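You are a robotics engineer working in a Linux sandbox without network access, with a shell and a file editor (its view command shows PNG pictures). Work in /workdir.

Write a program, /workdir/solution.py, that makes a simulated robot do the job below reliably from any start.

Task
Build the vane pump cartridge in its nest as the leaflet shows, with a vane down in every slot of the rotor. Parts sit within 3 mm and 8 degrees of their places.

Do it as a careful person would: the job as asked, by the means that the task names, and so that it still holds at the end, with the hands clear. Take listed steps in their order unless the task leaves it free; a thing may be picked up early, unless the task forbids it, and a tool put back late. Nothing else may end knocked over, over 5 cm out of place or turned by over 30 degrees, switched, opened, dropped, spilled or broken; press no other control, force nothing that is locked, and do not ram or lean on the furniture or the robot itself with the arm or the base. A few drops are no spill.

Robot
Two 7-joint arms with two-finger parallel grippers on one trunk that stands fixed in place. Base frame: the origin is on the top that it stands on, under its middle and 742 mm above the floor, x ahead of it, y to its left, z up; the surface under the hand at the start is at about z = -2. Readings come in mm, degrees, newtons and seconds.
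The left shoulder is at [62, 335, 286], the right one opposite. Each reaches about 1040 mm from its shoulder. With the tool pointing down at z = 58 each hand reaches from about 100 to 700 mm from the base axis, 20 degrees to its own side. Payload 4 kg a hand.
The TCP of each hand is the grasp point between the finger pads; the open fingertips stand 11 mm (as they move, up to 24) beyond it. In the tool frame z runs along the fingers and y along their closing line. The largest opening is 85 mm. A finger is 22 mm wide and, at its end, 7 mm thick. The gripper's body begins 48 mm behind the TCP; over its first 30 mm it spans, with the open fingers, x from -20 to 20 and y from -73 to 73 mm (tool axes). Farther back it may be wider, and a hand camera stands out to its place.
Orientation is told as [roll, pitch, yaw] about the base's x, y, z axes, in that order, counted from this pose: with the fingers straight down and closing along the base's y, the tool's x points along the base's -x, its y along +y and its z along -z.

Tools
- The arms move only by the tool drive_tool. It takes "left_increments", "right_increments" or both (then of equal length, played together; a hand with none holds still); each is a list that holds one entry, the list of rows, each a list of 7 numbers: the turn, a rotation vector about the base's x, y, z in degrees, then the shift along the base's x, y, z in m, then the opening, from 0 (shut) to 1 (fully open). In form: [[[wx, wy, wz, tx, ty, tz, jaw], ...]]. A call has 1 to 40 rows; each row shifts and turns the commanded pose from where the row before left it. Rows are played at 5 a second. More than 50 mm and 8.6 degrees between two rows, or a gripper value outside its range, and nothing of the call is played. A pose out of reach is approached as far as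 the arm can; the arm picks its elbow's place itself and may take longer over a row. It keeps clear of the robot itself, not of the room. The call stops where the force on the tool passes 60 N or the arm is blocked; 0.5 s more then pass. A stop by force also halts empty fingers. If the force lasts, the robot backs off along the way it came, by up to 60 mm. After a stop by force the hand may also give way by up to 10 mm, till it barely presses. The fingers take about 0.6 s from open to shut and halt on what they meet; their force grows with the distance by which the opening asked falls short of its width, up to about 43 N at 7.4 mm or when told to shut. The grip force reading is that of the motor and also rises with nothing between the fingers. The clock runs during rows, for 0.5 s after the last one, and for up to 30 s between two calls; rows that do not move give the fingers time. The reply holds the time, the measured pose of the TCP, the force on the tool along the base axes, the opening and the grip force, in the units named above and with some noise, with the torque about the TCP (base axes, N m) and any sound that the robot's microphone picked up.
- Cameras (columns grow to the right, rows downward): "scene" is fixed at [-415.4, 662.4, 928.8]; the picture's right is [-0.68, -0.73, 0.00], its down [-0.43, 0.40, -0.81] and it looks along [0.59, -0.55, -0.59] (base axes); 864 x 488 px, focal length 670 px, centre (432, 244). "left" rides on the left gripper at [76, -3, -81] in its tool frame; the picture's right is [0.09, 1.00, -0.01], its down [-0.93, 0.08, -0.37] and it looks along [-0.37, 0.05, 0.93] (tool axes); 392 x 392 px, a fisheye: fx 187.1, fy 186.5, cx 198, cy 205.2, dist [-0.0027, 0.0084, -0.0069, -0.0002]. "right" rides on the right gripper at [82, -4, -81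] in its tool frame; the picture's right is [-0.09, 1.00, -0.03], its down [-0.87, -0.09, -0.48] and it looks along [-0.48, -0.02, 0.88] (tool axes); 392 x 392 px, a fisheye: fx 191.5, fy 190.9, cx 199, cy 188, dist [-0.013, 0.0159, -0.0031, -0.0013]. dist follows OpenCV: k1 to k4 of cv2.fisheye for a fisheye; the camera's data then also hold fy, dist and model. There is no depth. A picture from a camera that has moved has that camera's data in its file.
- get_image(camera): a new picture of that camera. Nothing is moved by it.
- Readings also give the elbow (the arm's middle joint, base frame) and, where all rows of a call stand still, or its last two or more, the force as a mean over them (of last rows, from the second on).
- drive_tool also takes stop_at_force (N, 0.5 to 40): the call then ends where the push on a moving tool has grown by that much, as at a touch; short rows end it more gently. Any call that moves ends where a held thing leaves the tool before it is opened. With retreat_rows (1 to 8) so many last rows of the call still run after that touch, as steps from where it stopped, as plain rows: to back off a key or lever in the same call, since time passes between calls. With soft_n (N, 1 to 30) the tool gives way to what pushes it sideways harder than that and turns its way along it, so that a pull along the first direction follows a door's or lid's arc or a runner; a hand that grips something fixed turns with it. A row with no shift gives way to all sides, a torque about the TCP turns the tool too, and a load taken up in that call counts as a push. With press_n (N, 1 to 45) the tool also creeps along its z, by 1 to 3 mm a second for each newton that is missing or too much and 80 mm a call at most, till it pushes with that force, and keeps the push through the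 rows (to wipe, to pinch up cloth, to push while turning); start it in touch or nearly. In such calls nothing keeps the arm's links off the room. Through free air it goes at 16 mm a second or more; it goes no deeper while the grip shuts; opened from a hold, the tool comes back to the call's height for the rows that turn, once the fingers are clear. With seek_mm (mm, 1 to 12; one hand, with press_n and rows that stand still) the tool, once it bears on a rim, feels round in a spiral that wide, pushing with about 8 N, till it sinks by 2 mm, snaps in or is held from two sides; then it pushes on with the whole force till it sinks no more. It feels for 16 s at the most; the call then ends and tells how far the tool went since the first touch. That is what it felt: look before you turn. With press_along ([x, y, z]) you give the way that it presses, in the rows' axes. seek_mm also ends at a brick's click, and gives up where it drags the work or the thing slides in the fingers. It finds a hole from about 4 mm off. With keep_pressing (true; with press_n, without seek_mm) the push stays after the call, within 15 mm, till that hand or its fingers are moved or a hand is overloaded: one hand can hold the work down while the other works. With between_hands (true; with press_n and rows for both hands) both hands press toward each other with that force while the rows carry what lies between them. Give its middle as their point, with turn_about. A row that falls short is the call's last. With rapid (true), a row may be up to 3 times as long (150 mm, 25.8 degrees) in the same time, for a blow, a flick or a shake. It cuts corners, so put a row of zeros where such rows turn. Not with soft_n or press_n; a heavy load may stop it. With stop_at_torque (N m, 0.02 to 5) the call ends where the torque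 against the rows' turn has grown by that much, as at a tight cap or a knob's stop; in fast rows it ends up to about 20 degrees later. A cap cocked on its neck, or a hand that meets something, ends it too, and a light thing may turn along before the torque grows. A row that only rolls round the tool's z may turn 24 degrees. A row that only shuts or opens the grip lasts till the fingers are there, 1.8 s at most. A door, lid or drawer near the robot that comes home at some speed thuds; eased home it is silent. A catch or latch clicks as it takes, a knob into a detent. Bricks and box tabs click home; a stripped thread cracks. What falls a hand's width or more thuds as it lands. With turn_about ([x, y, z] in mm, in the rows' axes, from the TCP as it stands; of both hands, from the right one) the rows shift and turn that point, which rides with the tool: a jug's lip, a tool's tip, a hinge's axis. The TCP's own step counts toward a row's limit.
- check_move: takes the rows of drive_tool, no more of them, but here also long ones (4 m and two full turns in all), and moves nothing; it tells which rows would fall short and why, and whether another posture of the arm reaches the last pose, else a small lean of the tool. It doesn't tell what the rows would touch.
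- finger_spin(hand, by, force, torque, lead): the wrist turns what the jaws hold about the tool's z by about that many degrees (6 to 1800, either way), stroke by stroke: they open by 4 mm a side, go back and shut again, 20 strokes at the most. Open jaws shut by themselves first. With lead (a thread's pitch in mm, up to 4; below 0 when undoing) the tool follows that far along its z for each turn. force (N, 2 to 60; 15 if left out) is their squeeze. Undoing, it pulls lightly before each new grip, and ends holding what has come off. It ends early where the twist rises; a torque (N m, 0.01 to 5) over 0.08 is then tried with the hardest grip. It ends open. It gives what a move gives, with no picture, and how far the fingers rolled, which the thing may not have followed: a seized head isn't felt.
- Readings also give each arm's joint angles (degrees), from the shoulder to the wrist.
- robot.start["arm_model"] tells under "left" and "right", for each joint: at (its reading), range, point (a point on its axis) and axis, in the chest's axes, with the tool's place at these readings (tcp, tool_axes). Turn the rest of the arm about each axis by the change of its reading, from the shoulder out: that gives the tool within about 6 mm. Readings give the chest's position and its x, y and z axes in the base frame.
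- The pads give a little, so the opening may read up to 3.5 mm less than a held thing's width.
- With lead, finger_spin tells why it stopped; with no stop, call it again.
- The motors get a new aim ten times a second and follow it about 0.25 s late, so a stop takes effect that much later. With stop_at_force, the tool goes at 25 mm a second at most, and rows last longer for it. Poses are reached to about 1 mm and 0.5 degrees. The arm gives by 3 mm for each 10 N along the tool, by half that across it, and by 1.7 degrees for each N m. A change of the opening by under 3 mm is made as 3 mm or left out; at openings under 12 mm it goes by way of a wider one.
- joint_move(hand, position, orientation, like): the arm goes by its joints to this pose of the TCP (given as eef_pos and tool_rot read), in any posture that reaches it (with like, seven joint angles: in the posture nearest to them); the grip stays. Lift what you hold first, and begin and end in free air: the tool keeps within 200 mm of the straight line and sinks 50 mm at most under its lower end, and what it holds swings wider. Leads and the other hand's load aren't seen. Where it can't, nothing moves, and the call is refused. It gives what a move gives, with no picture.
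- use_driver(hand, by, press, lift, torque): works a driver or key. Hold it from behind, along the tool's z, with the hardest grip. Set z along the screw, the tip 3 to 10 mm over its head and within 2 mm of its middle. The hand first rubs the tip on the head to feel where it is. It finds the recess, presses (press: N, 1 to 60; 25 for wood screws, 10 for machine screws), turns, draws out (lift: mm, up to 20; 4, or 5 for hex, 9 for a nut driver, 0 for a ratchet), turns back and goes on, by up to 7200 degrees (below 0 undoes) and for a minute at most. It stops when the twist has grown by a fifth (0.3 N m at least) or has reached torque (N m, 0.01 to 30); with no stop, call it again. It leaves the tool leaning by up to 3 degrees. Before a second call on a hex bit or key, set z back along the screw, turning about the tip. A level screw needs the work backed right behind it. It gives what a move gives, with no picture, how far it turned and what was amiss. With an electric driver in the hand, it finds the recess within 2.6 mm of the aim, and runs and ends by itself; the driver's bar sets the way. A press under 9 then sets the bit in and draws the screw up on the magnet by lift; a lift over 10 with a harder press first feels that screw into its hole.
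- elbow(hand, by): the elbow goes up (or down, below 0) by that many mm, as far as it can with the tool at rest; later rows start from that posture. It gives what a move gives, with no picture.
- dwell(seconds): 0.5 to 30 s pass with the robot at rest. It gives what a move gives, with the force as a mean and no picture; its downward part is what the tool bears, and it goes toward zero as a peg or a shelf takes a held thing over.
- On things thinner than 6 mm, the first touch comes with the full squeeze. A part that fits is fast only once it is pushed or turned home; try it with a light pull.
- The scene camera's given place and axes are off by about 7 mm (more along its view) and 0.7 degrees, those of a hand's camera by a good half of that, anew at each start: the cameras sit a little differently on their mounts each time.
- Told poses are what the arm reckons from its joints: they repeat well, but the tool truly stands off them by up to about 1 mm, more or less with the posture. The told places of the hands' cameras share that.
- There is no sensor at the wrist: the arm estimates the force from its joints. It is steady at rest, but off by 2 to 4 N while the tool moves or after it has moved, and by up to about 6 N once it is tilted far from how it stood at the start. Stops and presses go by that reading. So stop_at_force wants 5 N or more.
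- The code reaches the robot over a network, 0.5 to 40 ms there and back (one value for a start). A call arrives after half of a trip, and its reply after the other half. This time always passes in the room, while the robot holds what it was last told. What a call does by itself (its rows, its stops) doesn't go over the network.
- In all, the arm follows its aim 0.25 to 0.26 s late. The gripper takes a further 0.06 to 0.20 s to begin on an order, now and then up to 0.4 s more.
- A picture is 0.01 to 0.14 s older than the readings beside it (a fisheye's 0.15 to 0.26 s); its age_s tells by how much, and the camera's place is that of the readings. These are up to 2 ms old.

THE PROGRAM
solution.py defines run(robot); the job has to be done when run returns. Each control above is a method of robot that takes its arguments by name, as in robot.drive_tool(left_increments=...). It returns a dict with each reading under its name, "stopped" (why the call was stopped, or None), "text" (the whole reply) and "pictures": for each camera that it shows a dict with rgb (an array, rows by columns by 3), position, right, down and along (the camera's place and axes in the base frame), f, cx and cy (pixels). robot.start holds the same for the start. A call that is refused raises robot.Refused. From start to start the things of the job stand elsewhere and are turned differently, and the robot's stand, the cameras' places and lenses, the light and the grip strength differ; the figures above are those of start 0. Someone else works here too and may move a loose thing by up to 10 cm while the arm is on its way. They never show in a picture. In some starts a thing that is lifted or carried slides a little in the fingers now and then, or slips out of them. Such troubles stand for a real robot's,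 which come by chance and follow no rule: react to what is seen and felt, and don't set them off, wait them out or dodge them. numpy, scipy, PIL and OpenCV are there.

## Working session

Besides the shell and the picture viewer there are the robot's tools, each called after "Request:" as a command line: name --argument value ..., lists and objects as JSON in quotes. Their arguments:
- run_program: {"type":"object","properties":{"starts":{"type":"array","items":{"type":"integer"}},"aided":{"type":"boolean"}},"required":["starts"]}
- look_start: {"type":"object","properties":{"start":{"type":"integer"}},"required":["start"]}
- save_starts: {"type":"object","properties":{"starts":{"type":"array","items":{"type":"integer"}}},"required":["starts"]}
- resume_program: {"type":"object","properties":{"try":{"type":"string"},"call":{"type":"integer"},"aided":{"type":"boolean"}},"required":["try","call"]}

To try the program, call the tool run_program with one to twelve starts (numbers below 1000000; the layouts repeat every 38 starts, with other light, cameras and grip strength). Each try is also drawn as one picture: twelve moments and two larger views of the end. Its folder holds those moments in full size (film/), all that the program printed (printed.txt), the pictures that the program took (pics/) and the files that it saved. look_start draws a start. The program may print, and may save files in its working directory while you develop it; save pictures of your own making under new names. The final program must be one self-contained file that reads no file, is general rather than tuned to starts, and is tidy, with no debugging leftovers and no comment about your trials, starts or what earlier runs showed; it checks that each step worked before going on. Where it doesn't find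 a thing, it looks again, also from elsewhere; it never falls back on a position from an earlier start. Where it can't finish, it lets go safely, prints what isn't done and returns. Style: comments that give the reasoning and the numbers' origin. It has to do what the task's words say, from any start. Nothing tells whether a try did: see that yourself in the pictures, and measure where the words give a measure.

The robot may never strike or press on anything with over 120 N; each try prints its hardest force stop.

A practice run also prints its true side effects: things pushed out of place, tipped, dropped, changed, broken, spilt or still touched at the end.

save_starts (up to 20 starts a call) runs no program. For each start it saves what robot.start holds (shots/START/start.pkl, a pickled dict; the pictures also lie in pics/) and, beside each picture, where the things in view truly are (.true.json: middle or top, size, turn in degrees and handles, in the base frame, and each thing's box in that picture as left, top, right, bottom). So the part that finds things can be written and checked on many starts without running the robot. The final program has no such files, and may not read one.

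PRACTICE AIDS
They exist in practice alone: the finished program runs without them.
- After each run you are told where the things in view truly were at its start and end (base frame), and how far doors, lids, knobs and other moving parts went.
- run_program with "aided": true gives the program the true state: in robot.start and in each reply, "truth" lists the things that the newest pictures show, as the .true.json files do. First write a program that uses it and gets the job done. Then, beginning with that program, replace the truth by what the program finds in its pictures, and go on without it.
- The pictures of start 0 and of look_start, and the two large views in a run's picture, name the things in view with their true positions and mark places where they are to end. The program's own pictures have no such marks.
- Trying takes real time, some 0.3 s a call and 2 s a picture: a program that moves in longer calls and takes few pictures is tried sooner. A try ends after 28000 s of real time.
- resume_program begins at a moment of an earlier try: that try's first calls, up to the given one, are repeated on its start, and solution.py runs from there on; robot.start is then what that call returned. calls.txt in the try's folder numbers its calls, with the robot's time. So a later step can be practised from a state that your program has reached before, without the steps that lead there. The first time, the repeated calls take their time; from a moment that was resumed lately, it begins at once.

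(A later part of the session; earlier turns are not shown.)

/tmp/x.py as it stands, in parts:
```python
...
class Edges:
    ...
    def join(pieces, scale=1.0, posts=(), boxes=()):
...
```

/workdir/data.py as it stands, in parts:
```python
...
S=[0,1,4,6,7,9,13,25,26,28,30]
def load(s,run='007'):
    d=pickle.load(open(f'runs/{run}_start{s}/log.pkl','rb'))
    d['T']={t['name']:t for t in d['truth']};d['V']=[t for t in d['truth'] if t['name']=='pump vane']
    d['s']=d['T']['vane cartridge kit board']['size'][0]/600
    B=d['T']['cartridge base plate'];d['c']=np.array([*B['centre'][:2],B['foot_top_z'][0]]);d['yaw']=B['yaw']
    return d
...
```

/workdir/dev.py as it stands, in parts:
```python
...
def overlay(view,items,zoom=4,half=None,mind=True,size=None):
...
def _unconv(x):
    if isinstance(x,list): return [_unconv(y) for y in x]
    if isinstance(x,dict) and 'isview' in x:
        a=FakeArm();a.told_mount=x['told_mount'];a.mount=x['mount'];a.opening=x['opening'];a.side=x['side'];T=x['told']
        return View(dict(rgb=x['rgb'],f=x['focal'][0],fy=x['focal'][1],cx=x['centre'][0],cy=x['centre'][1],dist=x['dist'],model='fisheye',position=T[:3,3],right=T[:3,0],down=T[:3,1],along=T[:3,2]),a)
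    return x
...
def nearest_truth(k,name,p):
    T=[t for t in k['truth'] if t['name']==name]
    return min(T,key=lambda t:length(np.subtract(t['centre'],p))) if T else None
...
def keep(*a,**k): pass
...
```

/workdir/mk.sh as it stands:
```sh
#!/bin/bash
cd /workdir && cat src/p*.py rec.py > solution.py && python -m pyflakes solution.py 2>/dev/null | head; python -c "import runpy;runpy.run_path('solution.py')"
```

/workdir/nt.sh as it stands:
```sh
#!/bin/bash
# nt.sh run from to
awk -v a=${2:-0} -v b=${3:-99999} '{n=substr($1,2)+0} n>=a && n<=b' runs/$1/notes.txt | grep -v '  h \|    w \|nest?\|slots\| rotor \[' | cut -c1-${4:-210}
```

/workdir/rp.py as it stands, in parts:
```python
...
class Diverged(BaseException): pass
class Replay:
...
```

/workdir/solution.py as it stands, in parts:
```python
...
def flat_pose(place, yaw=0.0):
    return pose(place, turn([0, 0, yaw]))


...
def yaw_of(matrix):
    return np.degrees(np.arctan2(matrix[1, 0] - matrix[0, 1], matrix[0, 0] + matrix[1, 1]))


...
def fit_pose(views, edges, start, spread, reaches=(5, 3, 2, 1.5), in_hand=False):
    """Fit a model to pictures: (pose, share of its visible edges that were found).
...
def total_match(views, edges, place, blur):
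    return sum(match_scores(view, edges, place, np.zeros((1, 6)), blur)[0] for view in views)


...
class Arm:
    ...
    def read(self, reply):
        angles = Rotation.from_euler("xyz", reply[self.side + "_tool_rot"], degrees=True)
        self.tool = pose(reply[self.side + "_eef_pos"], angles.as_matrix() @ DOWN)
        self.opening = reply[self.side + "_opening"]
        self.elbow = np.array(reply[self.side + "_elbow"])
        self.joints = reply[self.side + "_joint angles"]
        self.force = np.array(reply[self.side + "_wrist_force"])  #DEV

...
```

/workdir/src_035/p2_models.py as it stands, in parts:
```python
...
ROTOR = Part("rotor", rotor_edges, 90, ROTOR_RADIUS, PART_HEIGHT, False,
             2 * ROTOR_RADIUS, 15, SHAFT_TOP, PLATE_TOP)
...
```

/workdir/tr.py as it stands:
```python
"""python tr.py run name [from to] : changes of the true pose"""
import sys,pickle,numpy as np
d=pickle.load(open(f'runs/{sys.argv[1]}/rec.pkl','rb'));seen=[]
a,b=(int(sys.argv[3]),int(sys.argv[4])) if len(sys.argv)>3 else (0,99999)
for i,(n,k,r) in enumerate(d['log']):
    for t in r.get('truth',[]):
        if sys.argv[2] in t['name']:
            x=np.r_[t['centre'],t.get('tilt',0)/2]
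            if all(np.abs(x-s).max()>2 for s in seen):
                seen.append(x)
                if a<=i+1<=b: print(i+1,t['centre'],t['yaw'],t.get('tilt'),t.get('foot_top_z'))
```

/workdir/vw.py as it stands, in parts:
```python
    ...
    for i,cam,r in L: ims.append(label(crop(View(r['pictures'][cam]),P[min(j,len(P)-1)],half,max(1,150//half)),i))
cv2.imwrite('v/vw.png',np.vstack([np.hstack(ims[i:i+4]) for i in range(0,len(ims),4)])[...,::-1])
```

```bash
cd /workdir && cat a.txt b.txt; python - <<'E'
import pickle
k=pickle.load(open('/workdir/runs/028_start273/keep.pkl','rb'))[3]
print([t for t in k['truth'] if t['name']=='pump vane'][0])
E
```

```text
028/267 138 True tilt 18 d 0.5 [('wed', 2.11, 23, -15, 16), ('sta', 1.88, 23, -1, 2), ('str', 0.67, 2, 0, 0)]
028/275 281 True tilt 90 d 4.5 [('sta', 1.26, 23, -5, 5), ('str', 0.5, 2, 0, 0), ('str', 0.33, 2, 0, 0)]
028/275 376 True tilt 90 d 4.5 [('wed', 1.34, 23, -21, 26), ('str', 0.58, 2, 0, 0), ('str', 0.47, 2, 0, 0)]
028/275 401 True tilt 90 d 5.8 [('sta', 0.36, 23, 2, 2), ('str', 0.14, 2, -10, 10), ('str', 0.12, 2, 0, 0)]
028/279 357 False tilt 0 d 1.3 [('sta', 1.34, 23, 0, 10), ('sta', 0.52, 23, -4, 4), ('str', 0.0, 2, 0, 0)]
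73
026/220 249 False tilt 0 d 1.7 [('sta', 1.09, 23, -4, 11), ('str', 0.04, 2, 0, 0), ('str', 0.03, 2, 0, 0)]
026/220 265 True tilt 20 d 0.1 [('wed', 1.7, 23, -19, 19), ('sta', 1.37, 23, 4, 6), ('str', 0.24, 2, 0, 0)]
026/220 385 True tilt 0 d 16.1 [('str', 2.0, 2, 0, 28), ('sta', 1.8, 23, 0, 1), ('wed', 0.89, 23, -20, 20)]
026/220 456 True tilt 19 d 0.8 [('wed', 1.86, 23, -22, 22), ('sta', 1.4, 23, 2, 13), ('str', 0.04, 2, 0, 0)]
026/220 488 True tilt 19 d 1.0 [('wed', 1.71, 23, -18, 19), ('sta', 1.23, 23, 3, 4), ('str', 0.41, 23, 0, 0)]
026/220 521 True tilt 19 d 0.1 [('wed', 1.68, 23, -21, 21), ('sta', 0.4, 23, 0, 2), ('str', 0.11, 2, 0, 0)]
026/220 630 True tilt 90 d 0.5 [('str', 1.0, 2, 0, 0), ('str', 0.79, 2, 0, 0), ('str', 0.13, 2, 0, 0)]
026/220 699 True tilt 19 d 1.3 [('wed', 1.54, 23, -22, 22), ('sta', 1.38, 23, -4, 7), ('str', 0.68, 23, -4, 5)]
026/220 752 False tilt 0 d 0.8 [('str', 2.44, 2, 2, 23), ('str', 0.08, 2, 0, 0), ('str', 0.03, 2, 0, 0)]
026/220 770 True tilt 19 d 0.4 [('wed', 1.6, 23, -20, 20), ('sta', 1.26, 23, 3, 8), ('str', 0.08, 2, 0, 0)]
026/220 794 False tilt 0 d 9.0 [('sta', 1.2, 23, 0, 19), ('str', 0.0, 2, 0, 0), ('str', 0.0, 2, 0, 0)]
026/220 834 True tilt 19 d 0.7 [('wed', 1.8, 23, -20, 20), ('sta', 1.06, 23, -2, 3), ('str', 0.7, 23, -2, 4)]
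026/220 898 True tilt 19 d 0.1 [('wed', 1.71, 23, -20, 20), ('sta', 1.28, 23, 6, 6), ('str', 0.33, 2, 0, 0)]
026/220 946 False tilt 0 d 1.5 [('str', 1.49, 2, 3, 21), ('wed', 0.82, 23, -26, 26), ('sta', 0.19, 23, 0, 19)]
026/220 1018 True tilt 19 d 0.5 [('wed', 1.32, 23, -16, 16), ('sta', 1.05, 23, 0, 2), ('str', 0.2, 2, 0, 0)]
036/404 155 False tilt 0 d 1.6 [('sta', 1.66, 23, 1, 5), ('str', 0.61, 2, 0, 0), ('str', 0.58, 2, 0, 0)]
036/404 380 True tilt 0 d 3.9 [('sta', 1.51, 23, 0, 10), ('str', 0.67, 2, 0, 0), ('str', 0.66, 2, 0, 0)]
137
{'name': 'pump vane', 'centre': [255.0, -127.0, 21.0], 'size': [10.0, 3.0, 23.0], 'yaw': 5.0, 'tilt': 0, 'foot_top_z': [9.0, 32.0]}
```

```bash
cd /workdir && ./mk.sh && python fin.py /tmp/x.py
```

```text
undefined set()
unused set()
2125 lines; longest 119
```

Request:
run_program --starts '[408,409,411,412,413,414,415,416,417]' --aided true

```text
start 408: the program ran to its end; ended at 476 s after 372 calls; force stops 0; side effects: none; picture: runs/037_start408/film.png
truly, at the start (base frame, mm): slotted rotor middle [404.0, 220.0, 21.0], turned 167.0 degrees; cam ring middle [370.0, 155.0, 21.0], turned 37.0 degrees; pump vane middle [277.0, -108.0, 21.0], turned -178.0 degrees; pump vane middle [279.0, -152.0, 21.0], turned -177.0 degrees; pump vane middle [281.0, -196.0, 21.0], turned 3.0 degrees; pump vane middle [283.0, -239.0, 21.0], turned -178.0 degrees; pump vane middle [355.0, -105.0, 21.0], turned -178.0 degrees; pump vane middle [357.0, -149.0, 21.0], turned -179.0 degrees; pump vane middle [359.0, -192.0, 21.0], turned -1.0 degrees; pump vane middle [361.0, -236.0, 21.0], turned -178.0 degrees; top port plate middle [424.0, 127.0, 21.0], turned -130.0 degrees; vane cartridge leaflet middle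 [636.0, 165.0, 130.0], turned -93.0 degrees; cartridge base plate middle [351.0, 2.0, 37.0], turned -88.0 degrees; vane cartridge kit board middle [307.0, 0.0, 8.0], turned -88.0 degrees; blue works t-shirt middle [736.0, -205.0, 36.0], its own corners (two of the hem, then the upper outer ends) [[685.0, -327.0, -1.0], [715.0, -250.0, -1.0], [803.0, -222.0, -1.0], [611.0, -278.0, -1.0]], the middle of its top edge [753.0, -85.0, -1.0], 14% lying open
truly, at the end (base frame, mm): slotted rotor middle [350.0, 2.0, 36.0], turned -174.0 degrees; cam ring middle [351.0, 2.0, 37.0], turned 94.0 degrees; pump vane middle [337.0, -6.0, 36.0], turned -151.0 degrees; pump vane middle [343.0, 14.0, 36.0], turned -61.0 degrees; pump vane middle [336.0, 6.0, 36.0], turned -15.0 degrees; pump vane middle [363.0, 9.0, 36.0], turned -151.0 degrees; pump vane middle [358.0, -11.0, 36.0], turned -61.0 degrees; pump vane middle [346.0, -12.0, 36.0], turned -106.0 degrees; pump vane middle [354.0, 16.0, 36.0], turned 74.0 degrees; top port plate middle [350.0, 1.0, 60.0], turned -86.0 degrees; grey tray middle [611.0, 614.0, 179.0], turned -88.0 degrees; vane cartridge leaflet middle [636.0, 165.0, 130.0], turned -93.0 degrees
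Setback: the right arm was stopped: stopped in row 17 (right hand): the held thing left the tool; the commanded pose is now the measured one.
The cartridge is built.

start 409: the program ran to its end; ended at 437 s after 348 calls; force stops 0; side effects: none; picture: runs/037_start409/film.png
truly, at the start (base frame, mm): slotted rotor middle [277.0, 118.0, 23.0], turned -66.0 degrees; cam ring middle [426.0, 141.0, 23.0], turned 96.0 degrees; pump vane middle [281.0, -74.0, 23.0], turned -173.0 degrees; pump vane middle [287.0, -119.0, 23.0], turned -173.0 degrees; pump vane middle [315.0, -150.0, 23.0], turned -158.0 degrees; pump vane middle [315.0, -193.0, 23.0], turned -171.0 degrees; pump vane middle [345.0, -98.0, 23.0], turned -179.0 degrees; pump vane middle [353.0, -153.0, 23.0], turned 178.0 degrees; pump vane middle [378.0, -200.0, 23.0], turned -173.0 degrees; top port plate middle [359.0, 258.0, 23.0], turned -45.0 degrees; vane cartridge leaflet middle [602.0, 245.0, 131.0], turned -83.0 degrees; cartridge base plate middle [349.0, 47.0, 39.0], turned -83.0 degrees; vane cartridge kit board middle [304.0, 41.0, 10.0], turned -83.0 degrees; blue works t-shirt middle [747.0, -131.0, 37.0], its own corners (two of the hem, then the upper outer ends) [[706.0, -257.0, 0.0], [729.0, -178.0, 0.0], [815.0, -143.0, 0.0], [628.0, -213.0, 0.0]], the middle of its top edge [755.0, -10.0, 0.0], 14% lying open
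truly, at the end (base frame, mm): slotted rotor middle [349.0, 47.0, 39.0], turned -84.0 degrees; cam ring middle [350.0, 47.0, 39.0], turned 97.0 degrees; pump vane middle [335.0, 39.0, 39.0], turned -151.0 degrees; pump vane middle [345.0, 32.0, 39.0], turned -106.0 degrees; pump vane middle [362.0, 54.0, 39.0], turned -150.0 degrees; pump vane middle [333.0, 52.0, 39.0], turned 165.0 degrees; pump vane middle [353.0, 61.0, 39.0], turned -105.0 degrees; pump vane middle [342.0, 60.0, 39.0], turned -60.0 degrees; top port plate middle [349.0, 47.0, 64.0], turned -83.0 degrees; grey tray middle [561.0, 676.0, 181.0], turned -83.0 degrees; vane cartridge leaflet middle [602.0, 245.0, 131.0], turned -83.0 degrees
The cartridge is built.

start 411: the program ran to its end; ended at 462 s after 345 calls; force stops 0; side effects: none; picture: runs/037_start411/film.png
truly, at the start (base frame, mm): slotted rotor middle [257.0, 214.0, 18.0], turned 98.0 degrees; cam ring middle [413.0, -3.0, 19.0], turned 177.0 degrees; pump vane middle [242.0, -147.0, 18.0], turned 175.0 degrees; pump vane middle [239.0, -193.0, 18.0], turned 175.0 degrees; pump vane middle [235.0, -240.0, 18.0], turned 175.0 degrees; pump vane middle [231.0, -286.0, 18.0], turned -6.0 degrees; pump vane middle [299.0, -156.0, 18.0], turned 143.0 degrees; pump vane middle [321.0, -200.0, 18.0], turned 175.0 degrees; pump vane middle [317.0, -247.0, 18.0], turned -9.0 degrees; pump vane middle [290.0, -297.0, 18.0], turned 174.0 degrees; top port plate middle [318.0, 64.0, 19.0], turned 13.0 degrees; blue works t-shirt middle [688.0, -295.0, 33.0], its own corners (two of the hem, then the upper outer ends) [[622.0, -410.0, -5.0], [661.0, -337.0, -5.0], [753.0, -320.0, -5.0], [554.0, -351.0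, -5.0]], the middle of its top edge [720.0, -178.0, -5.0], 14% lying open; cartridge base plate middle [334.0, -41.0, 35.0], turned -95.0 degrees; vane cartridge kit board middle [288.0, -37.0, 5.0], turned -95.0 degrees; vane cartridge leaflet middle [647.0, 91.0, 126.0], turned -93.0 degrees
truly, at the end (base frame, mm): cam ring middle [335.0, -41.0, 35.0], turned -95.0 degrees; top port plate middle [334.0, -41.0, 60.0], turned -95.0 degrees; grey tray middle [667.0, 533.0, 178.0], turned -95.0 degrees; blue works t-shirt middle [688.0, -295.0, 33.0], its own corners (two of the hem, then the upper outer ends) [[622.0, -410.0, -5.0], [661.0, -337.0, -5.0], [753.0, -320.0, -5.0], [554.0, -351.0, -5.0]], the middle of its top edge [720.0, -178.0, -5.0], 14% lying open
The cartridge is built.

start 412: the program ran to its end; ended at 583 s after 436 calls; force stops 0; side effects: none; picture: runs/037_start412/film.png
truly, at the start (base frame, mm): slotted rotor middle [256.0, 88.0, 21.0], turned -132.0 degrees; cam ring middle [303.0, 172.0, 21.0], turned -59.0 degrees; pump vane middle [249.0, -123.0, 21.0], turned -180.0 degrees; pump vane middle [249.0, -165.0, 21.0], turned 3.0 degrees; pump vane middle [249.0, -207.0, 21.0], turned -178.0 degrees; pump vane middle [249.0, -250.0, 21.0], turned 3.0 degrees; pump vane middle [324.0, -122.0, 21.0], turned -180.0 degrees; pump vane middle [324.0, -165.0, 21.0], turned 1.0 degrees; pump vane middle [324.0, -207.0, 21.0], turned 3.0 degrees; pump vane middle [348.0, -238.0, 21.0], turned -172.0 degrees; top port plate middle [432.0, -23.0, 16.0], turned 14.0 degrees; vane cartridge leaflet middle [617.0, 137.0, 131.0], turned -87.0 degrees; cartridge base plate middle [323.0, -19.0, 36.0], turned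 -90.0 degrees; vane cartridge kit board middle [281.0, -19.0, 9.0], turned -90.0 degrees; blue works t-shirt middle [703.0, -240.0, 37.0], its own corners (two of the hem, then the upper outer ends) [[647.0, -360.0, 0.0], [680.0, -284.0, 0.0], [769.0, -259.0, -1.0], [575.0, -308.0, -1.0]], the middle of its top edge [724.0, -120.0, 0.0], 14% lying open
truly, at the end (base frame, mm): slotted rotor middle [323.0, -19.0, 36.0], turned -89.0 degrees; cam ring middle [323.0, -19.0, 36.0], turned -90.0 degrees; pump vane middle [329.0, -32.0, 36.0], turned 114.0 degrees; pump vane middle [337.0, -13.0, 36.0], turned 23.0 degrees; pump vane middle [310.0, -25.0, 36.0], turned -156.0 degrees; pump vane middle [318.0, -32.0, 36.0], turned 69.0 degrees; pump vane middle [310.0, -13.0, 36.0], turned -22.0 degrees; pump vane middle [318.0, -7.0, 36.0], turned -67.0 degrees; pump vane middle [337.0, -24.0, 36.0], turned 159.0 degrees; top port plate middle [323.0, -18.0, 58.0], turned -90.0 degrees; grey tray middle [608.0, 583.0, 181.0], turned -90.0 degrees; vane cartridge leaflet middle [617.0, 137.0, 131.0], turned -87.0 degrees; blue works t-shirt middle [703.0, -240.0, 37.0], its own corners (two of the hem, then the upper outer ends) [[647.0, -360.0, 0.0], [680.0, -284.0, 0.0], [769.0, -259.0, -1.0], [575.0, -308.0, -1.0]], the middle of its top edge [724.0, -120.0, 0.0], 14% lying open
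Setback: the left arm was stopped: stopped in row 12 (left hand): the held thing left the tool; the commanded pose is now the measured one.
Setback: the left arm was stopped: stopped in row 1 (left hand): the held thing left the tool; the commanded pose is now the measured one.
The cartridge is built.

start 413: the program ran to its end; ended at 617 s after 477 calls; force stops 0; side effects: none; picture: runs/037_start413/film.png
truly, at the start (base frame, mm): slotted rotor middle [288.0, 115.0, 23.0], turned 28.0 degrees; cam ring middle [462.0, 16.0, 23.0], turned 22.0 degrees; pump vane middle [308.0, -106.0, 23.0], turned -175.0 degrees; pump vane middle [312.0, -149.0, 23.0], turned -175.0 degrees; pump vane middle [315.0, -191.0, 23.0], turned -175.0 degrees; pump vane middle [319.0, -233.0, 23.0], turned -175.0 degrees; pump vane middle [368.0, -142.0, 23.0], turned -167.0 degrees; pump vane middle [391.0, -184.0, 23.0], turned -174.0 degrees; pump vane middle [375.0, -222.0, 23.0], turned -2.0 degrees; top port plate middle [439.0, 141.0, 23.0], turned 6.0 degrees; vane cartridge leaflet middle [650.0, 186.0, 133.0], turned -87.0 degrees; cartridge base plate middle [374.0, 4.0, 38.0], turned -85.0 degrees; vane cartridge kit board middle [331.0, 0.0, 10.0], turned -85.0 degrees; blue works t-shirt middle [770.0, -185.0, 39.0], its own corners (two of the hem, then the upper outer ends) [[725.0, -309.0, 2.0], [751.0, -231.0, 2.0], [838.0, -198.0, 1.0], [648.0, -263.0, 1.0]], the middle of its top edge [781.0, -64.0, 2.0], 14% lying open
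truly, at the end (base frame, mm): 
Setback: the right arm was stopped: stopped in row 10 (right hand): the held thing left the tool; the commanded pose is now the measured one.
Setback: the right arm was stopped: stopped in row 4 (right hand): the held thing left the tool; the commanded pose is now the measured one.
Setback: the right arm was stopped: stopped in row 10 (right hand): the held thing left the tool; the commanded pose is now the measured one.
The cartridge is built.

start 414: the program ran to its end; ended at 493 s after 389 calls; force stops 0; side effects: none; picture: runs/037_start414/film.png
truly, at the start (base frame, mm): slotted rotor middle [279.0, 53.0, 14.0], turned -4.0 degrees; cam ring middle [366.0, 123.0, 14.0], turned -83.0 degrees; pump vane middle [272.0, -127.0, 13.0], turned 174.0 degrees; pump vane middle [270.0, -171.0, 13.0], turned 178.0 degrees; pump vane middle [268.0, -215.0, 13.0], turned -6.0 degrees; pump vane middle [267.0, -258.0, 13.0], turned 178.0 degrees; pump vane middle [325.0, -130.0, 13.0], turned 11.0 degrees; pump vane middle [348.0, -174.0, 13.0], turned -6.0 degrees; pump vane middle [324.0, -217.0, 13.0], turned -171.0 degrees; pump vane middle [317.0, -259.0, 13.0], turned -171.0 degrees; top port plate middle [433.0, 2.0, 14.0], turned 63.0 degrees; vane cartridge leaflet middle [620.0, 105.0, 123.0], turned -97.0 degrees; cartridge base plate middle [354.0, -24.0, 29.0], turned -92.0 degrees; blue works t-shirt middle [721.0, -262.0, 29.0], its own corners (two of the hem, then the upper outer ends) [[660.0, -380.0, -8.0], [696.0, -305.0, -8.0], [787.0, -284.0, -9.0], [590.0, -325.0, -9.0]], the middle of its top edge [748.0, -144.0, -8.0], 14% lying open; vane cartridge kit board middle [310.0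, -22.0, 1.0], turned -92.0 degrees
truly, at the end (base frame, mm): cam ring middle [354.0, -23.0, 29.0], turned -92.0 degrees; top port plate middle [354.0, -24.0, 52.0], turned 88.0 degrees; grey tray middle [664.0, 564.0, 172.0], turned -92.0 degrees
Setback: the rotor does not go onto its pins.
The cartridge is built.

start 415: the program ran to its end; ended at 483 s after 357 calls; force stops 0; side effects: none; picture: runs/037_start415/film.png
truly, at the start (base frame, mm): slotted rotor middle [248.0, 103.0, 19.0], turned -159.0 degrees; cam ring middle [348.0, 174.0, 19.0], turned 70.0 degrees; pump vane middle [225.0, -123.0, 19.0], turned 176.0 degrees; pump vane middle [244.0, -157.0, 19.0], turned 176.0 degrees; pump vane middle [220.0, -207.0, 19.0], turned 176.0 degrees; pump vane middle [197.0, -253.0, 19.0], turned 169.0 degrees; pump vane middle [299.0, -128.0, 19.0], turned 176.0 degrees; pump vane middle [297.0, -169.0, 19.0], turned 176.0 degrees; pump vane middle [294.0, -211.0, 19.0], turned -5.0 degrees; pump vane middle [291.0, -253.0, 19.0], turned 0.0 degrees; top port plate middle [348.0, 49.0, 19.0], turned 153.0 degrees; vane cartridge leaflet middle [587.0, 108.0, 129.0], turned -104.0 degrees; cartridge base plate middle [306.0, -25.0, 34.0], turned -94.0 degrees; vane cartridge kit board middle [264.0, -23.0, 7.0], turned -94.0 degrees; blue works t-shirt middle [669.0, -271.0, 36.0], its own corners (two of the hem, then the upper outer ends) [[606.0, -388.0, -2.0], [643.0, -314.0, -2.0], [734.0, -295.0, -2.0], [537.0, -331.0, -2.0]], the middle of its top edge [699.0, -154.0, -2.0], 14% lying open
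truly, at the end (base frame, mm): cam ring middle [305.0, -25.0, 34.0], turned 87.0 degrees; top port plate middle [306.0, -25.0, 56.0], turned 87.0 degrees; grey tray middle [652.0, 564.0, 180.0], turned -103.0 degrees; blue works t-shirt middle [669.0, -271.0, 36.0], its own corners (two of the hem, then the upper outer ends) [[606.0, -388.0, -2.0], [643.0, -314.0, -2.0], [734.0, -295.0, -2.0], [537.0, -331.0, -2.0]], the middle of its top edge [699.0, -154.0, -2.0], 14% lying open
Setback: the left arm was stopped: stopped in row 2 (left hand): the held thing left the tool; the commanded pose is now the measured one.
The cartridge is built.

start 416: the program ran to its end; ended at 478 s after 346 calls; force stops 0; side effects: none; picture: runs/037_start416/film.png
truly, at the start (base frame, mm): slotted rotor middle [280.0, 174.0, 20.0], turned -131.0 degrees; cam ring middle [386.0, -145.0, 20.0], turned 45.0 degrees; pump vane middle [249.0, -126.0, 20.0], turned -3.0 degrees; pump vane middle [245.0, -167.0, 20.0], turned 174.0 degrees; pump vane middle [241.0, -209.0, 20.0], turned 174.0 degrees; pump vane middle [216.0, -254.0, 20.0], turned -4.0 degrees; pump vane middle [341.0, -124.0, 20.0], turned 157.0 degrees; pump vane middle [298.0, -193.0, 20.0], turned -152.0 degrees; pump vane middle [314.0, -216.0, 20.0], turned 174.0 degrees; pump vane middle [310.0, -257.0, 20.0], turned -8.0 degrees; top port plate middle [349.0, 182.0, 20.0], turned 59.0 degrees; vane cartridge leaflet middle [590.0, 92.0, 130.0], turned -98.0 degrees; cartridge base plate middle [333.0, -32.0, 34.0], turned -96.0 degrees; vane cartridge kit board middle [292.0, -28.0, 8.0], turned -96.0 degrees; blue works t-shirt middle [687.0, -292.0, 36.0], its own corners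 (two of the hem, then the upper outer ends) [[620.0, -406.0, -1.0], [660.0, -334.0, -1.0], [752.0, -318.0, -1.0], [553.0, -347.0, -1.0]], the middle of its top edge [721.0, -176.0, -1.0], 14% lying open
truly, at the end (base frame, mm): cam ring middle [333.0, -32.0, 34.0], turned 84.0 degrees; top port plate middle [333.0, -32.0, 57.0], turned 84.0 degrees; grey tray middle [700.0, 597.0, 180.0], turned -117.0 degrees; blue works t-shirt middle [687.0, -292.0, 36.0], its own corners (two of the hem, then the upper outer ends) [[620.0, -406.0, -1.0], [660.0, -334.0, -1.0], [752.0, -318.0, -1.0], [553.0, -347.0, -1.0]], the middle of its top edge [721.0, -176.0, -1.0], 14% lying open
Setback: the right arm was stopped: stopped in row 7 (right hand): the held thing left the tool; the commanded pose is now the measured one.
Setback: the left arm was stopped: stopped in row 2 (left hand): the held thing left the tool; the commanded pose is now the measured one.
The cartridge is built.

start 417: the program ran to its end; ended at 435 s after 335 calls; force stops 0; side effects: none; picture: runs/037_start417/film.png
truly, at the start (base frame, mm): slotted rotor middle [226.0, 197.0, 21.0], turned 50.0 degrees; cam ring middle [363.0, 155.0, 21.0], turned 174.0 degrees; pump vane middle [261.0, -99.0, 21.0], turned -174.0 degrees; pump vane middle [265.0, -141.0, 21.0], turned -174.0 degrees; pump vane middle [270.0, -184.0, 21.0], turned 6.0 degrees; pump vane middle [275.0, -250.0, 21.0], turned -13.0 degrees; pump vane middle [336.0, -91.0, 21.0], turned -174.0 degrees; pump vane middle [341.0, -134.0, 21.0], turned -174.0 degrees; pump vane middle [345.0, -176.0, 21.0], turned -174.0 degrees; pump vane middle [350.0, -219.0, 21.0], turned -174.0 degrees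; top port plate middle [412.0, -48.0, 21.0], turned 115.0 degrees; vane cartridge leaflet middle [637.0, 190.0, 131.0], turned -80.0 degrees; blue works t-shirt middle [724.0, -170.0, 37.0], its own corners (two of the hem, then the upper outer ends) [[681.0, -295.0, 0.0], [705.0, -217.0, 0.0], [792.0, -183.0, -1.0], [603.0, -251.0, -1.0]], the middle of its top edge [734.0, -49.0, 0.0], 14% lying open; cartridge base plate middle [326.0, 13.0, 36.0], turned -84.0 degrees; vane cartridge kit board middle [283.0, 8.0, 9.0], turned -84.0 degrees
truly, at the end (base frame, mm): cam ring middle [326.0, 13.0, 36.0], turned -84.0 degrees; top port plate middle [326.0, 13.0, 59.0], turned 96.0 degrees; grey tray middle [550.0, 639.0, 180.0], turned -84.0 degrees; vane cartridge leaflet middle [637.0, 190.0, 131.0], turned -80.0 degrees
The cartridge is built.
```

```bash
cd /workdir && cat > chk.py <<'E'
"""python chk.py 037: end state by the logged truth"""
import sys,glob,pickle,numpy as np
wrap=lambda a,p:(a+p/2)%p-p/2
for f in sorted(glob.glob(f'runs/{sys.argv[1]}_start*')):
    d=pickle.load(open(f+'/rec.pkl','rb'));last={};V=[]
    for r in [d['start']]+[r for n,k,r in d['log']]:
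        T=r.get('truth',[])
        for t in T: last[t['name']]=t
        if 'cartridge base plate' in last:
            b=np.array(last['cartridge base plate']['centre'])
            v=[t for t in T if t['name']=='pump vane' and np.linalg.norm(t['centre']-b)<18]
            if len(v)>=len(V): V=v
    b=last['cartridge base plate'];c=np.array(b['centre'])
    print(f,' '.join(f"{n.split()[-1]} {(last[n]['centre']-c).astype(int)} y{wrap(last[n]['yaw']-b['yaw'],p):.0f} t{last[n]['tilt']}" for n,p in(('slotted rotor',90),('cam ring',180),('top port plate',180))),'vanes',len(V),sorted({int(t['centre'][2]-c[2]) for t in V}))
E
python chk.py 036; python chk.py 037; ./nt.sh 037_start414 25 125 | cut -c1-150
```

```text
runs/036_start400 rotor [0 0 0] y-1 t0 ring [1 0 0] y0 t0 plate [ 1  0 23] y0 t0 vanes 8 [0]
runs/036_start401 rotor [ 0 -1  0] y-1 t0 ring [0 0 0] y0 t0 plate [ 0  0 22] y-1 t0 vanes 8 [-1]
runs/036_start402 rotor [0 0 0] y0 t0 ring [0 0 0] y0 t0 plate [ 0  1 23] y0 t0 vanes 8 [0]
runs/036_start403 rotor [0 0 0] y-2 t0 ring [0 0 0] y0 t0 plate [ 0  0 24] y0 t0 vanes 8 [0]
runs/036_start404 rotor [0 0 0] y0 t0 ring [0 0 0] y0 t0 plate [ 0  0 24] y0 t0 vanes 8 [-1]
runs/036_start406 rotor [0 0 0] y-1 t0 ring [0 0 0] y0 t0 plate [ 0  0 26] y1 t0 vanes 7 [0]
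runs/036_start407 rotor [0 0 0] y-2 t0 ring [0 1 0] y0 t0 plate [ 0  0 24] y0 t0 vanes 8 [0]
runs/037_start408 rotor [-1  0 -1] y2 t0 ring [0 0 0] y0 t0 plate [-1 -1 23] y0 t0 vanes 8 [-1]
runs/037_start409 rotor [0 0 0] y-1 t0 ring [1 0 0] y0 t0 plate [ 0  0 25] y0 t0 vanes 8 [0]
runs/037_start411 rotor [ 0 -1  0] y1 t0 ring [1 0 0] y0 t0 plate [ 0  0 25] y0 t0 vanes 8 [0]
runs/037_start412 rotor [0 0 0] y1 t0 ring [0 0 0] y0 t0 plate [ 0  1 22] y0 t0 vanes 8 [0]
runs/037_start413 rotor [0 1 0] y0 t0 ring [0 0 0] y0 t0 plate [ 0  0 23] y-1 t0 vanes 8 [0]
runs/037_start414 rotor [0 1 0] y0 t0 ring [0 1 0] y0 t0 plate [ 0  0 23] y0 t0 vanes 8 [0]
runs/037_start415 rotor [0 0 0] y-1 t0 ring [0 0 0] y0 t0 plate [ 1  0 22] y0 t0 vanes 8 [0]
runs/037_start416 rotor [0 0 0] y-1 t0 ring [0 0 0] y0 t0 plate [ 0  0 23] y0 t0 vanes 8 [0]
runs/037_start417 rotor [-1  0  0] y-1 t0 ring [0 0 0] y0 t0 plate [ 0  0 23] y0 t0 vanes 8 [0]
[26] calibrated right 0.94 0.99 [353.47 -23.79   1.59] -92.27 96.92
[28] spot [[(0.24, [278, 52])], [(0.43, [365, 122]), (0.27, [430, 9])], []]
[32] spot [[(0.41, [278, 53])], [], []]
[32] grip right room 4.95 open 52.38 lean 0.0 [ 0.    0.   31.42]
[34] relook [278.69  53.59   1.64   0.     0.   130.92]
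[37] picked 38.5 38.38 [-0.27  0.02 -0.05] [ 0.  -0.2  0.8]
[63] SETBACK the rotor does not go onto its pins
[83] spot [[(0.37, [253, -19])], [], []]
[83] grip right room 4.95 open 52.38 lean 0.0 [ 0.    0.   31.42]
[85] relook [253.59 -19.04   2.02   0.     0.    42.7 ]
[88] picked 38.5 38.38 [ 0.04  0.11 -0.37] [-0.8 -1.7  0.3]
[111] pressed [-0.04 -0.23  0.12] [ 1.7 -0.3  1.2]
[121] spot [[(0.4, [366, 123])], [(0.19, [432, 2])]]
[121] measured cam ring [366.1  123.19   2.26  -1.35  -0.03  96.76] 0.96
[121] grip right room 4.6 open 70.21 lean 0.0 [ 0.    0.   28.47]
[123] relook [365.73 123.47   2.04   0.     0.    96.57]
```

```bash
cd /workdir && awk -F'[][]' '$2>=32 && $2<=112' runs/037_start414/notes.txt | cut -c1-130; python tr.py 037_start414 'slotted rotor' 30 115; grep -n "slots" runs/036_start406/notes.txt | tail -3
```

```text
[32] spot [[(0.41, [278, 53])], [], []]
[32] measured rotor [278.04  52.82   1.21   1.01   3.25 130.92] 0.93
[32] grip right room 4.95 open 52.38 lean 0.0 [ 0.    0.   31.42]
[34] relook [278.69  53.59   1.64   0.     0.   130.92]
[37] picked 38.5 38.38 [-0.27  0.02 -0.05] [ 0.  -0.2  0.8]
[42]   h 40.77 [ 0.17  0.23 -0.07] [ 0.  -1.8  0.4]
[43]   h 38.77 [ 0.06  0.03 -0.17] [ 0.5 -1.2 -0.1]
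[44]   h 36.77 [-0.34 -0.05 -0.07] [-0.8 -1.   0.4]
[45]   h 34.77 [-0.24  0.05  0.23] [-0.5 -1.1 -0.5]
[46]   h 32.77 [-0.24  0.05 -0.07] [-0.6 -1.2 -0.5]
[47]   h 30.77 [-0.03  0.24  0.53] [-0.6 -1.6  0.3]
[48]   h 28.77 [-0.23  0.15 -0.17] [-0.7 -2.   0.2]
[49]   h 26.77 [-0.04  0.04  0.03] [-0.4 -2.2 -0.4]
[50]   h 24.77 [-0.13  0.24  0.03] [ 0.5 -1.6 -1.1]
[51]   h 22.77 [-0.03  0.14 -0.07] [ 1.3 -0.6 -1. ]
[52]   h 20.77 [-0.34 -0.05  0.13] [ 2.  -1.7 -0.9]
[53]   h 18.77 [-0.33  0.15 -1.77] [ 2.1 -2.   2.6]
[54]     w [-0.8  0.  -0.8] [-0.23  0.15 -1.97] [-0.1 -2.4  7.2]
[55]     w [ 0.8 -0.   0. ] [-0.43  0.15 -1.97] [ 1.4 -1.9  4.7]
[56]     w [-1.6  0.  -1.6] [-0.13  0.24 -1.97] [-1.7 -2.1  6.6]
[57]     w [ 1.6 -0.   0. ] [ 0.06 -0.07 -1.97] [ 3.  -0.9  4.7]
[58]     w [-2.4  0.  -2.4] [-0.11  0.74 -2.17] [-0.8 -0.5  6. ]
[59]     w [ 2.4 -0.   0. ] [ 0.06 -0.07 -2.17] [ 3.8 -1.2  4.4]
[60]     w [-3.2  0.  -3.2] [-0.11  0.74 -2.07] [-3.9 -3.   6.9]
[61]     w [ 3.2 -0.   0. ] [-0.04 -0.06 -1.97] [ 3.2 -2.6  4.1]
[62]     w [-4.  0. -4.] [-0.1   0.94 -1.87] [-4.2 -2.6  5.8]
[63]     w [ 4. -0.  0.] [-0.15 -0.36 -2.07] [ 6.6 -1.3  3.2]
[63] SETBACK the rotor does not go onto its pins
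[68]   h 5 [-0.29  0.19 -0.05] [ 1.4 -2.8 -0.3]
[69]   h 3 [0.32 0.37 0.45] [ 0.7 -2.1 -0.3]
[70]   h 1 [0.21 0.27 0.05] [ 0.7 -2.1 -0.4]
[71]   h -1 [ 0.41  0.06 -1.15] [ 0.5 -1.6  2.5]
[72]   h -3 [ 0.5  -0.04 -3.15] [ 0.1 -2.5  7.1]
[79] nest? [ 0.04 -0.05  0.    0.    0.    0.02] 1.0
[79] seated? rotor [-0.77 -0.06  0.18 -1.11  1.47 -0.18] 0.32
[83] spot [[(0.37, [253, -19])], [], []]
[83] measured rotor [253.51 -20.02   2.26  -2.37   1.33  42.68] 0.96
[83] grip right room 4.95 open 52.38 lean 0.0 [ 0.    0.   31.42]
[85] relook [253.59 -19.04   2.02   0.     0.    42.7 ]
[88] picked 38.5 38.38 [ 0.04  0.11 -0.37] [-0.8 -1.7  0.3]
[93]   h 40.77 [ 0.    0.12 -0.15] [-0.3 -0.3 -0.4]
[94]   h 38.77 [-0.31 -0.27 -0.05] [-0.6 -0.7 -0.9]
[95]   h 36.77 [-0.11 -0.27  0.55] [-0.1 -2.   1.2]
[96]   h 34.77 [ 0.29 -0.29  0.35] [ 0.6 -1.6  1. ]
[97]   h 32.77 [0.01 0.22 0.05] [-0.4 -0.9  0.7]
[98]   h 30.77 [ 0.21  0.21 -0.05] [ 0.6 -0.7 -0.3]
[99]   h 28.77 [ 0.12  0.52 -0.05] [ 0.2 -0.7  0.1]
[100]   h 26.77 [-0.2   0.03  0.15] [ 0.1 -0.6  1.2]
[101]   h 24.77 [-0.19  0.33  0.55] [-0.3 -0.9  0.2]
[102]   h 22.77 [ 0.11  0.32 -0.15] [-0.6 -0.9  0.3]
[103]   h 20.77 [-0.09  0.43 -0.05] [-1.  -2.4  0.2]
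[104]   h 18.77 [-0.19  0.23  0.05] [-1.1 -2.1 -0.6]
[105]   h 16.77 [ 0.01  0.22 -0.35] [ 0.  -2.4  0. ]
[106]   h 14.77 [0.01 0.32 0.35] [ 0.5  0.3 -0.2]
[107]   h 12.77 [-0.2   0.13 -0.25] [ 0.1  0.1 -0.5]
[108]   h 10.77 [-0.09  0.23  0.45] [ 0.4 -0.5 -0.8]
[109]   h 8.77 [ 0.11  0.22 -0.05] [0.8 0.1 0. ]
[110]   h 6.77 [0.01 0.32 0.15] [ 1.9 -0.7  0.4]
[111] pressed [-0.04 -0.23  0.12] [ 1.7 -0.3  1.2]
38 [279.0, 54.0, 28.0] -4.0 0 [17.0, 40.0]
39 [292.0, 41.0, 79.0] 43.0 0 [68.0, 91.0]
40 [353.0, -24.0, 79.0] 43.0 0 [68.0, 91.0]
41 [353.0, -24.0, 71.0] 43.0 0 [60.0, 83.0]
43 [354.0, -24.0, 68.0] 43.0 0 [56.0, 79.0]
45 [354.0, -24.0, 63.0] 43.0 0 [52.0, 75.0]
47 [354.0, -24.0, 59.0] 43.0 0 [48.0, 71.0]
49 [354.0, -24.0, 55.0] 43.0 0 [44.0, 67.0]
51 [354.0, -24.0, 52.0] 43.0 0 [40.0, 63.0]
65 [253.0, -20.0, 44.0] 43.0 0 [32.0, 55.0]
66 [254.0, -20.0, 23.0] 43.0 0 [11.0, 34.0]
67 [254.0, -20.0, 20.0] 43.0 0 [8.0, 32.0]
69 [254.0, -20.0, 16.0] 43.0 0 [4.0, 28.0]
89 [253.0, -19.0, 28.0] 43.0 0 [16.0, 39.0]
90 [264.0, -20.0, 80.0] 88.0 0 [68.0, 91.0]
104 [354.0, -24.0, 48.0] 88.0 0 [36.0, 59.0]
106 [354.0, -24.0, 43.0] 88.0 0 [32.0, 55.0]
108 [354.0, -24.0, 39.0] 88.0 0 [28.0, 51.0]
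110 [354.0, -24.0, 36.0] 88.0 0 [24.0, 47.0]
111 [354.0, -24.0, 29.0] 88.0 0 [18.0, 41.0]
179:[338] slots [ 0.27  0.29  0.22  0.15  0.15  0.38 -1.99  0.27]
191:[360] slots [ 0.32  0.28  0.33  0.33  0.23  0.42 -2.19  0.43]
229:[462] slots [0.33 0.42 0.41 0.37 0.41 0.48 0.45 0.35]
```

```bash
cd /workdir && sed -n '/^def rotor_pieces/,/^def ring/p' src/p2_models.py; cat > hook2.py <<'E'
import sys,glob,pickle,numpy as np
from rp import *
out=[]
for f in sorted(x[:-8] for p in sys.argv[1].split(',') for x in glob.glob(f'runs/{p}*/rec.pkl')):
    g={};exec(compile(open(f+'/solution.py').read(),'sol','exec'),g)
    if '_OFFSET' in g: continue
    R=g['_REC']=Replay(f);g['note']=lambda *a:None
    vi=g['View'].__init__
    def vinit(s,picture,arm=None,vi=vi): vi(s,picture,arm);s.pic=picture
    g['View'].__init__=vinit
    conv=lambda x:dict(isview=1,rgb=x.pic['rgb'],focal=x.focal,centre=x.centre,dist=x.dist,told=x.told,opening=x.opening,told_mount=x.arm.told_mount,mount=x.arm.mount,side=x.arm.side)
    fp=g['find_part'];S={}
    def w(bench,part):
        S['p'],S['v']=fp(bench,part);return S['p'],S['v']
    def pk(bench,place,*a,**k):
        tr=[t for n,_,r in R.log[-6:] if n=='get_image' for t in r.get('truth',[])]
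        out.append(dict(views=[conv(v) for v in S['v']],first=S['p'],place=place,scale=bench.scale,truth=tr,run=f[5:]));raise Diverged()
    g['find_part']=w;g['pick']=pk
    try: g['_run'](R)
    except BaseException as e: pass
pickle.dump(out,open(sys.argv[2],'wb'))
E
(python hook2.py 036,037 r1.pkl & python hook2.py 024,026,028,029 r2.pkl; wait)
cat > t_r3.py <<'E'
from dev import *
import dev
ims=[]
for k in pickle.load(open('r1.pkl','rb'))+pickle.load(open('r2.pkl','rb')):
    views=dev._unconv(k['views']);t=nearest_truth(k,'slotted rotor',k['place'][:3,3]);p=k['first'];s=k['scale']
    if not t: continue
    wrong=abs(wrap(yaw_of(p)-t['yaw'],90))>20
    if wrong: p=p@flat_pose(0,45)
    E=ROTOR.edges(s);sh=[fit_pose(views[:2],E,p@flat_pose(0,a),[3,3,3,4,4,4],(3,2,1.5))[1] for a in (0,45)]
    tm=[total_match(views[:2],E,p@flat_pose(0,a),.7) for a in (0,45)]
    print(k['run'],wrong,np.array(sh),np.array(tm),round(tm[0]-tm[1],3))
    if wrong: cv2.imwrite('v/vw.png',np.hstack([overlay(v,[(E,p)],size=400) for v in views])[...,::-1])
E
python t_r3.py
```

```text
def rotor_pieces(z):
    pieces = []
    for angle in SLOT_ANGLES:
        out, aside = heading(angle), heading(angle + 90)
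        for side in (1, -1):
            flank = side * SLOT_HALF * aside + z * UP
            pieces.append(line(flank + 10.5 * out, flank + 18 * out, -side * aside, 5))
        root = SLOT_ROOT * out + z * UP
        pieces.append(line(root - 0.6 * aside, root + 0.6 * aside, out, 2))
    return pieces


def nest_edges(scale):
    return Edges.join(bolt_pieces() + port_pieces(), scale, PINS + BOLT_HEADS)


def bolt_edges(scale):
    """What shows of the nest, however far the cartridge is built."""
    return Edges.join(bolt_pieces(), scale, [(0, 0, RADIUS + 1, NEST_TOP, SHAFT_TOP)] + BOLT_HEADS)


def rotor_edges(scale):
    pieces = rotor_pieces(PART_HEIGHT)
    for angle in np.arange(0.0, 360, 45):
        pieces.append(arc(0, 0, PART_HEIGHT, 19.3, 5, (angle - 15, angle + 15), wall=PART_HEIGHT))
    for angle in np.arange(0.0, 360, 90):
        middle, aside = 4.78 * heading(angle) + PART_HEIGHT * UP, 3.5 * heading(angle + 90)
        pieces.append(line(middle - aside, middle + aside, -heading(angle), 6, sign=-1))
    return Edges.join(pieces, scale)


def ring_edges(scale):
Setback: the rotor is no longer where it was.
036_start400 False [0.99 0.94] [1.22 1.04] 0.179
036_start401 False [0.94 0.84] [1.21 1.02] 0.19
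036_start402 False [0.98 0.91] [1.2  1.03] 0.174
036_start403 False [0.97 0.87] [1.28 1.08] 0.204
036_start404 False [0.96 0.86] [1.31 1.11] 0.198
036_start406 False [0.91 0.8 ] [1.31 1.1 ] 0.214
036_start407 False [0.99 0.91] [1.33 1.13] 0.2
037_start408 False [0.96 0.88] [1.33 1.12] 0.207
037_start409 False [0.95 0.87] [1.33 1.12] 0.21
037_start411 False [0.99 0.91] [1.36 1.17] 0.191
037_start412 False [0.97 0.87] [1.31 1.12] 0.197
037_start414 True [0.93 0.92] [1.27 1.1 ] 0.177
037_start415 False [0.94 0.85] [1.27 1.08] 0.188
037_start416 False [0.92 0.84] [1.28 1.08] 0.201
037_start417 False [1.   0.92] [1.38 1.17] 0.208
024_start116 False [0.95 0.9 ] [1.29 1.1 ] 0.188
024_start130 False [0.99 0.91] [1.29 1.09] 0.194
024_start131 False [0.95 0.85] [1.32 1.1 ] 0.218
024_start133 False [0.95 0.86] [1.28 1.08] 0.202
024_start139 False [0.89 0.79] [1.25 1.05] 0.201
026_start195 False [0.98 0.9 ] [1.41 1.19] 0.214
026_start198 False [0.91 0.83] [1.24 1.05] 0.191
026_start200 False [0.99 0.94] [1.32 1.14] 0.179
026_start204 False [0.99 0.9 ] [1.38 1.18] 0.201
026_start205 False [0.93 0.86] [1.1  0.94] 0.162
026_start208 False [0.95 0.86] [1.26 1.07] 0.19
026_start220 False [0.98 0.92] [1.33 1.14] 0.187
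028_start267 False [0.94 0.85] [1.35 1.13] 0.214
028_start272 False [0.96 0.87] [1.48 1.24] 0.235
028_start273 False [0.98 0.92] [1.43 1.22] 0.214
028_start275 False [0.97 0.91] [1.21 1.03] 0.175
028_start277 False [0.91 0.81] [1.22 1.03] 0.197
028_start278 False [0.96 0.87] [1.27 1.08] 0.188
028_start279 False [1.   0.91] [1.49 1.28] 0.207
029_start304 False [0.99 0.91] [1.44 1.22] 0.212
029_start306 False [0.94 0.87] [1.35 1.15] 0.201
029_start307 False [0.97 0.93] [1.39 1.19] 0.2
029_start308 False [0.95 0.89] [1.38 1.18] 0.199
029_start309 False [0.94 0.87] [1.28 1.08] 0.195
029_start312 False [0.94 0.85] [1.35 1.15] 0.205
```

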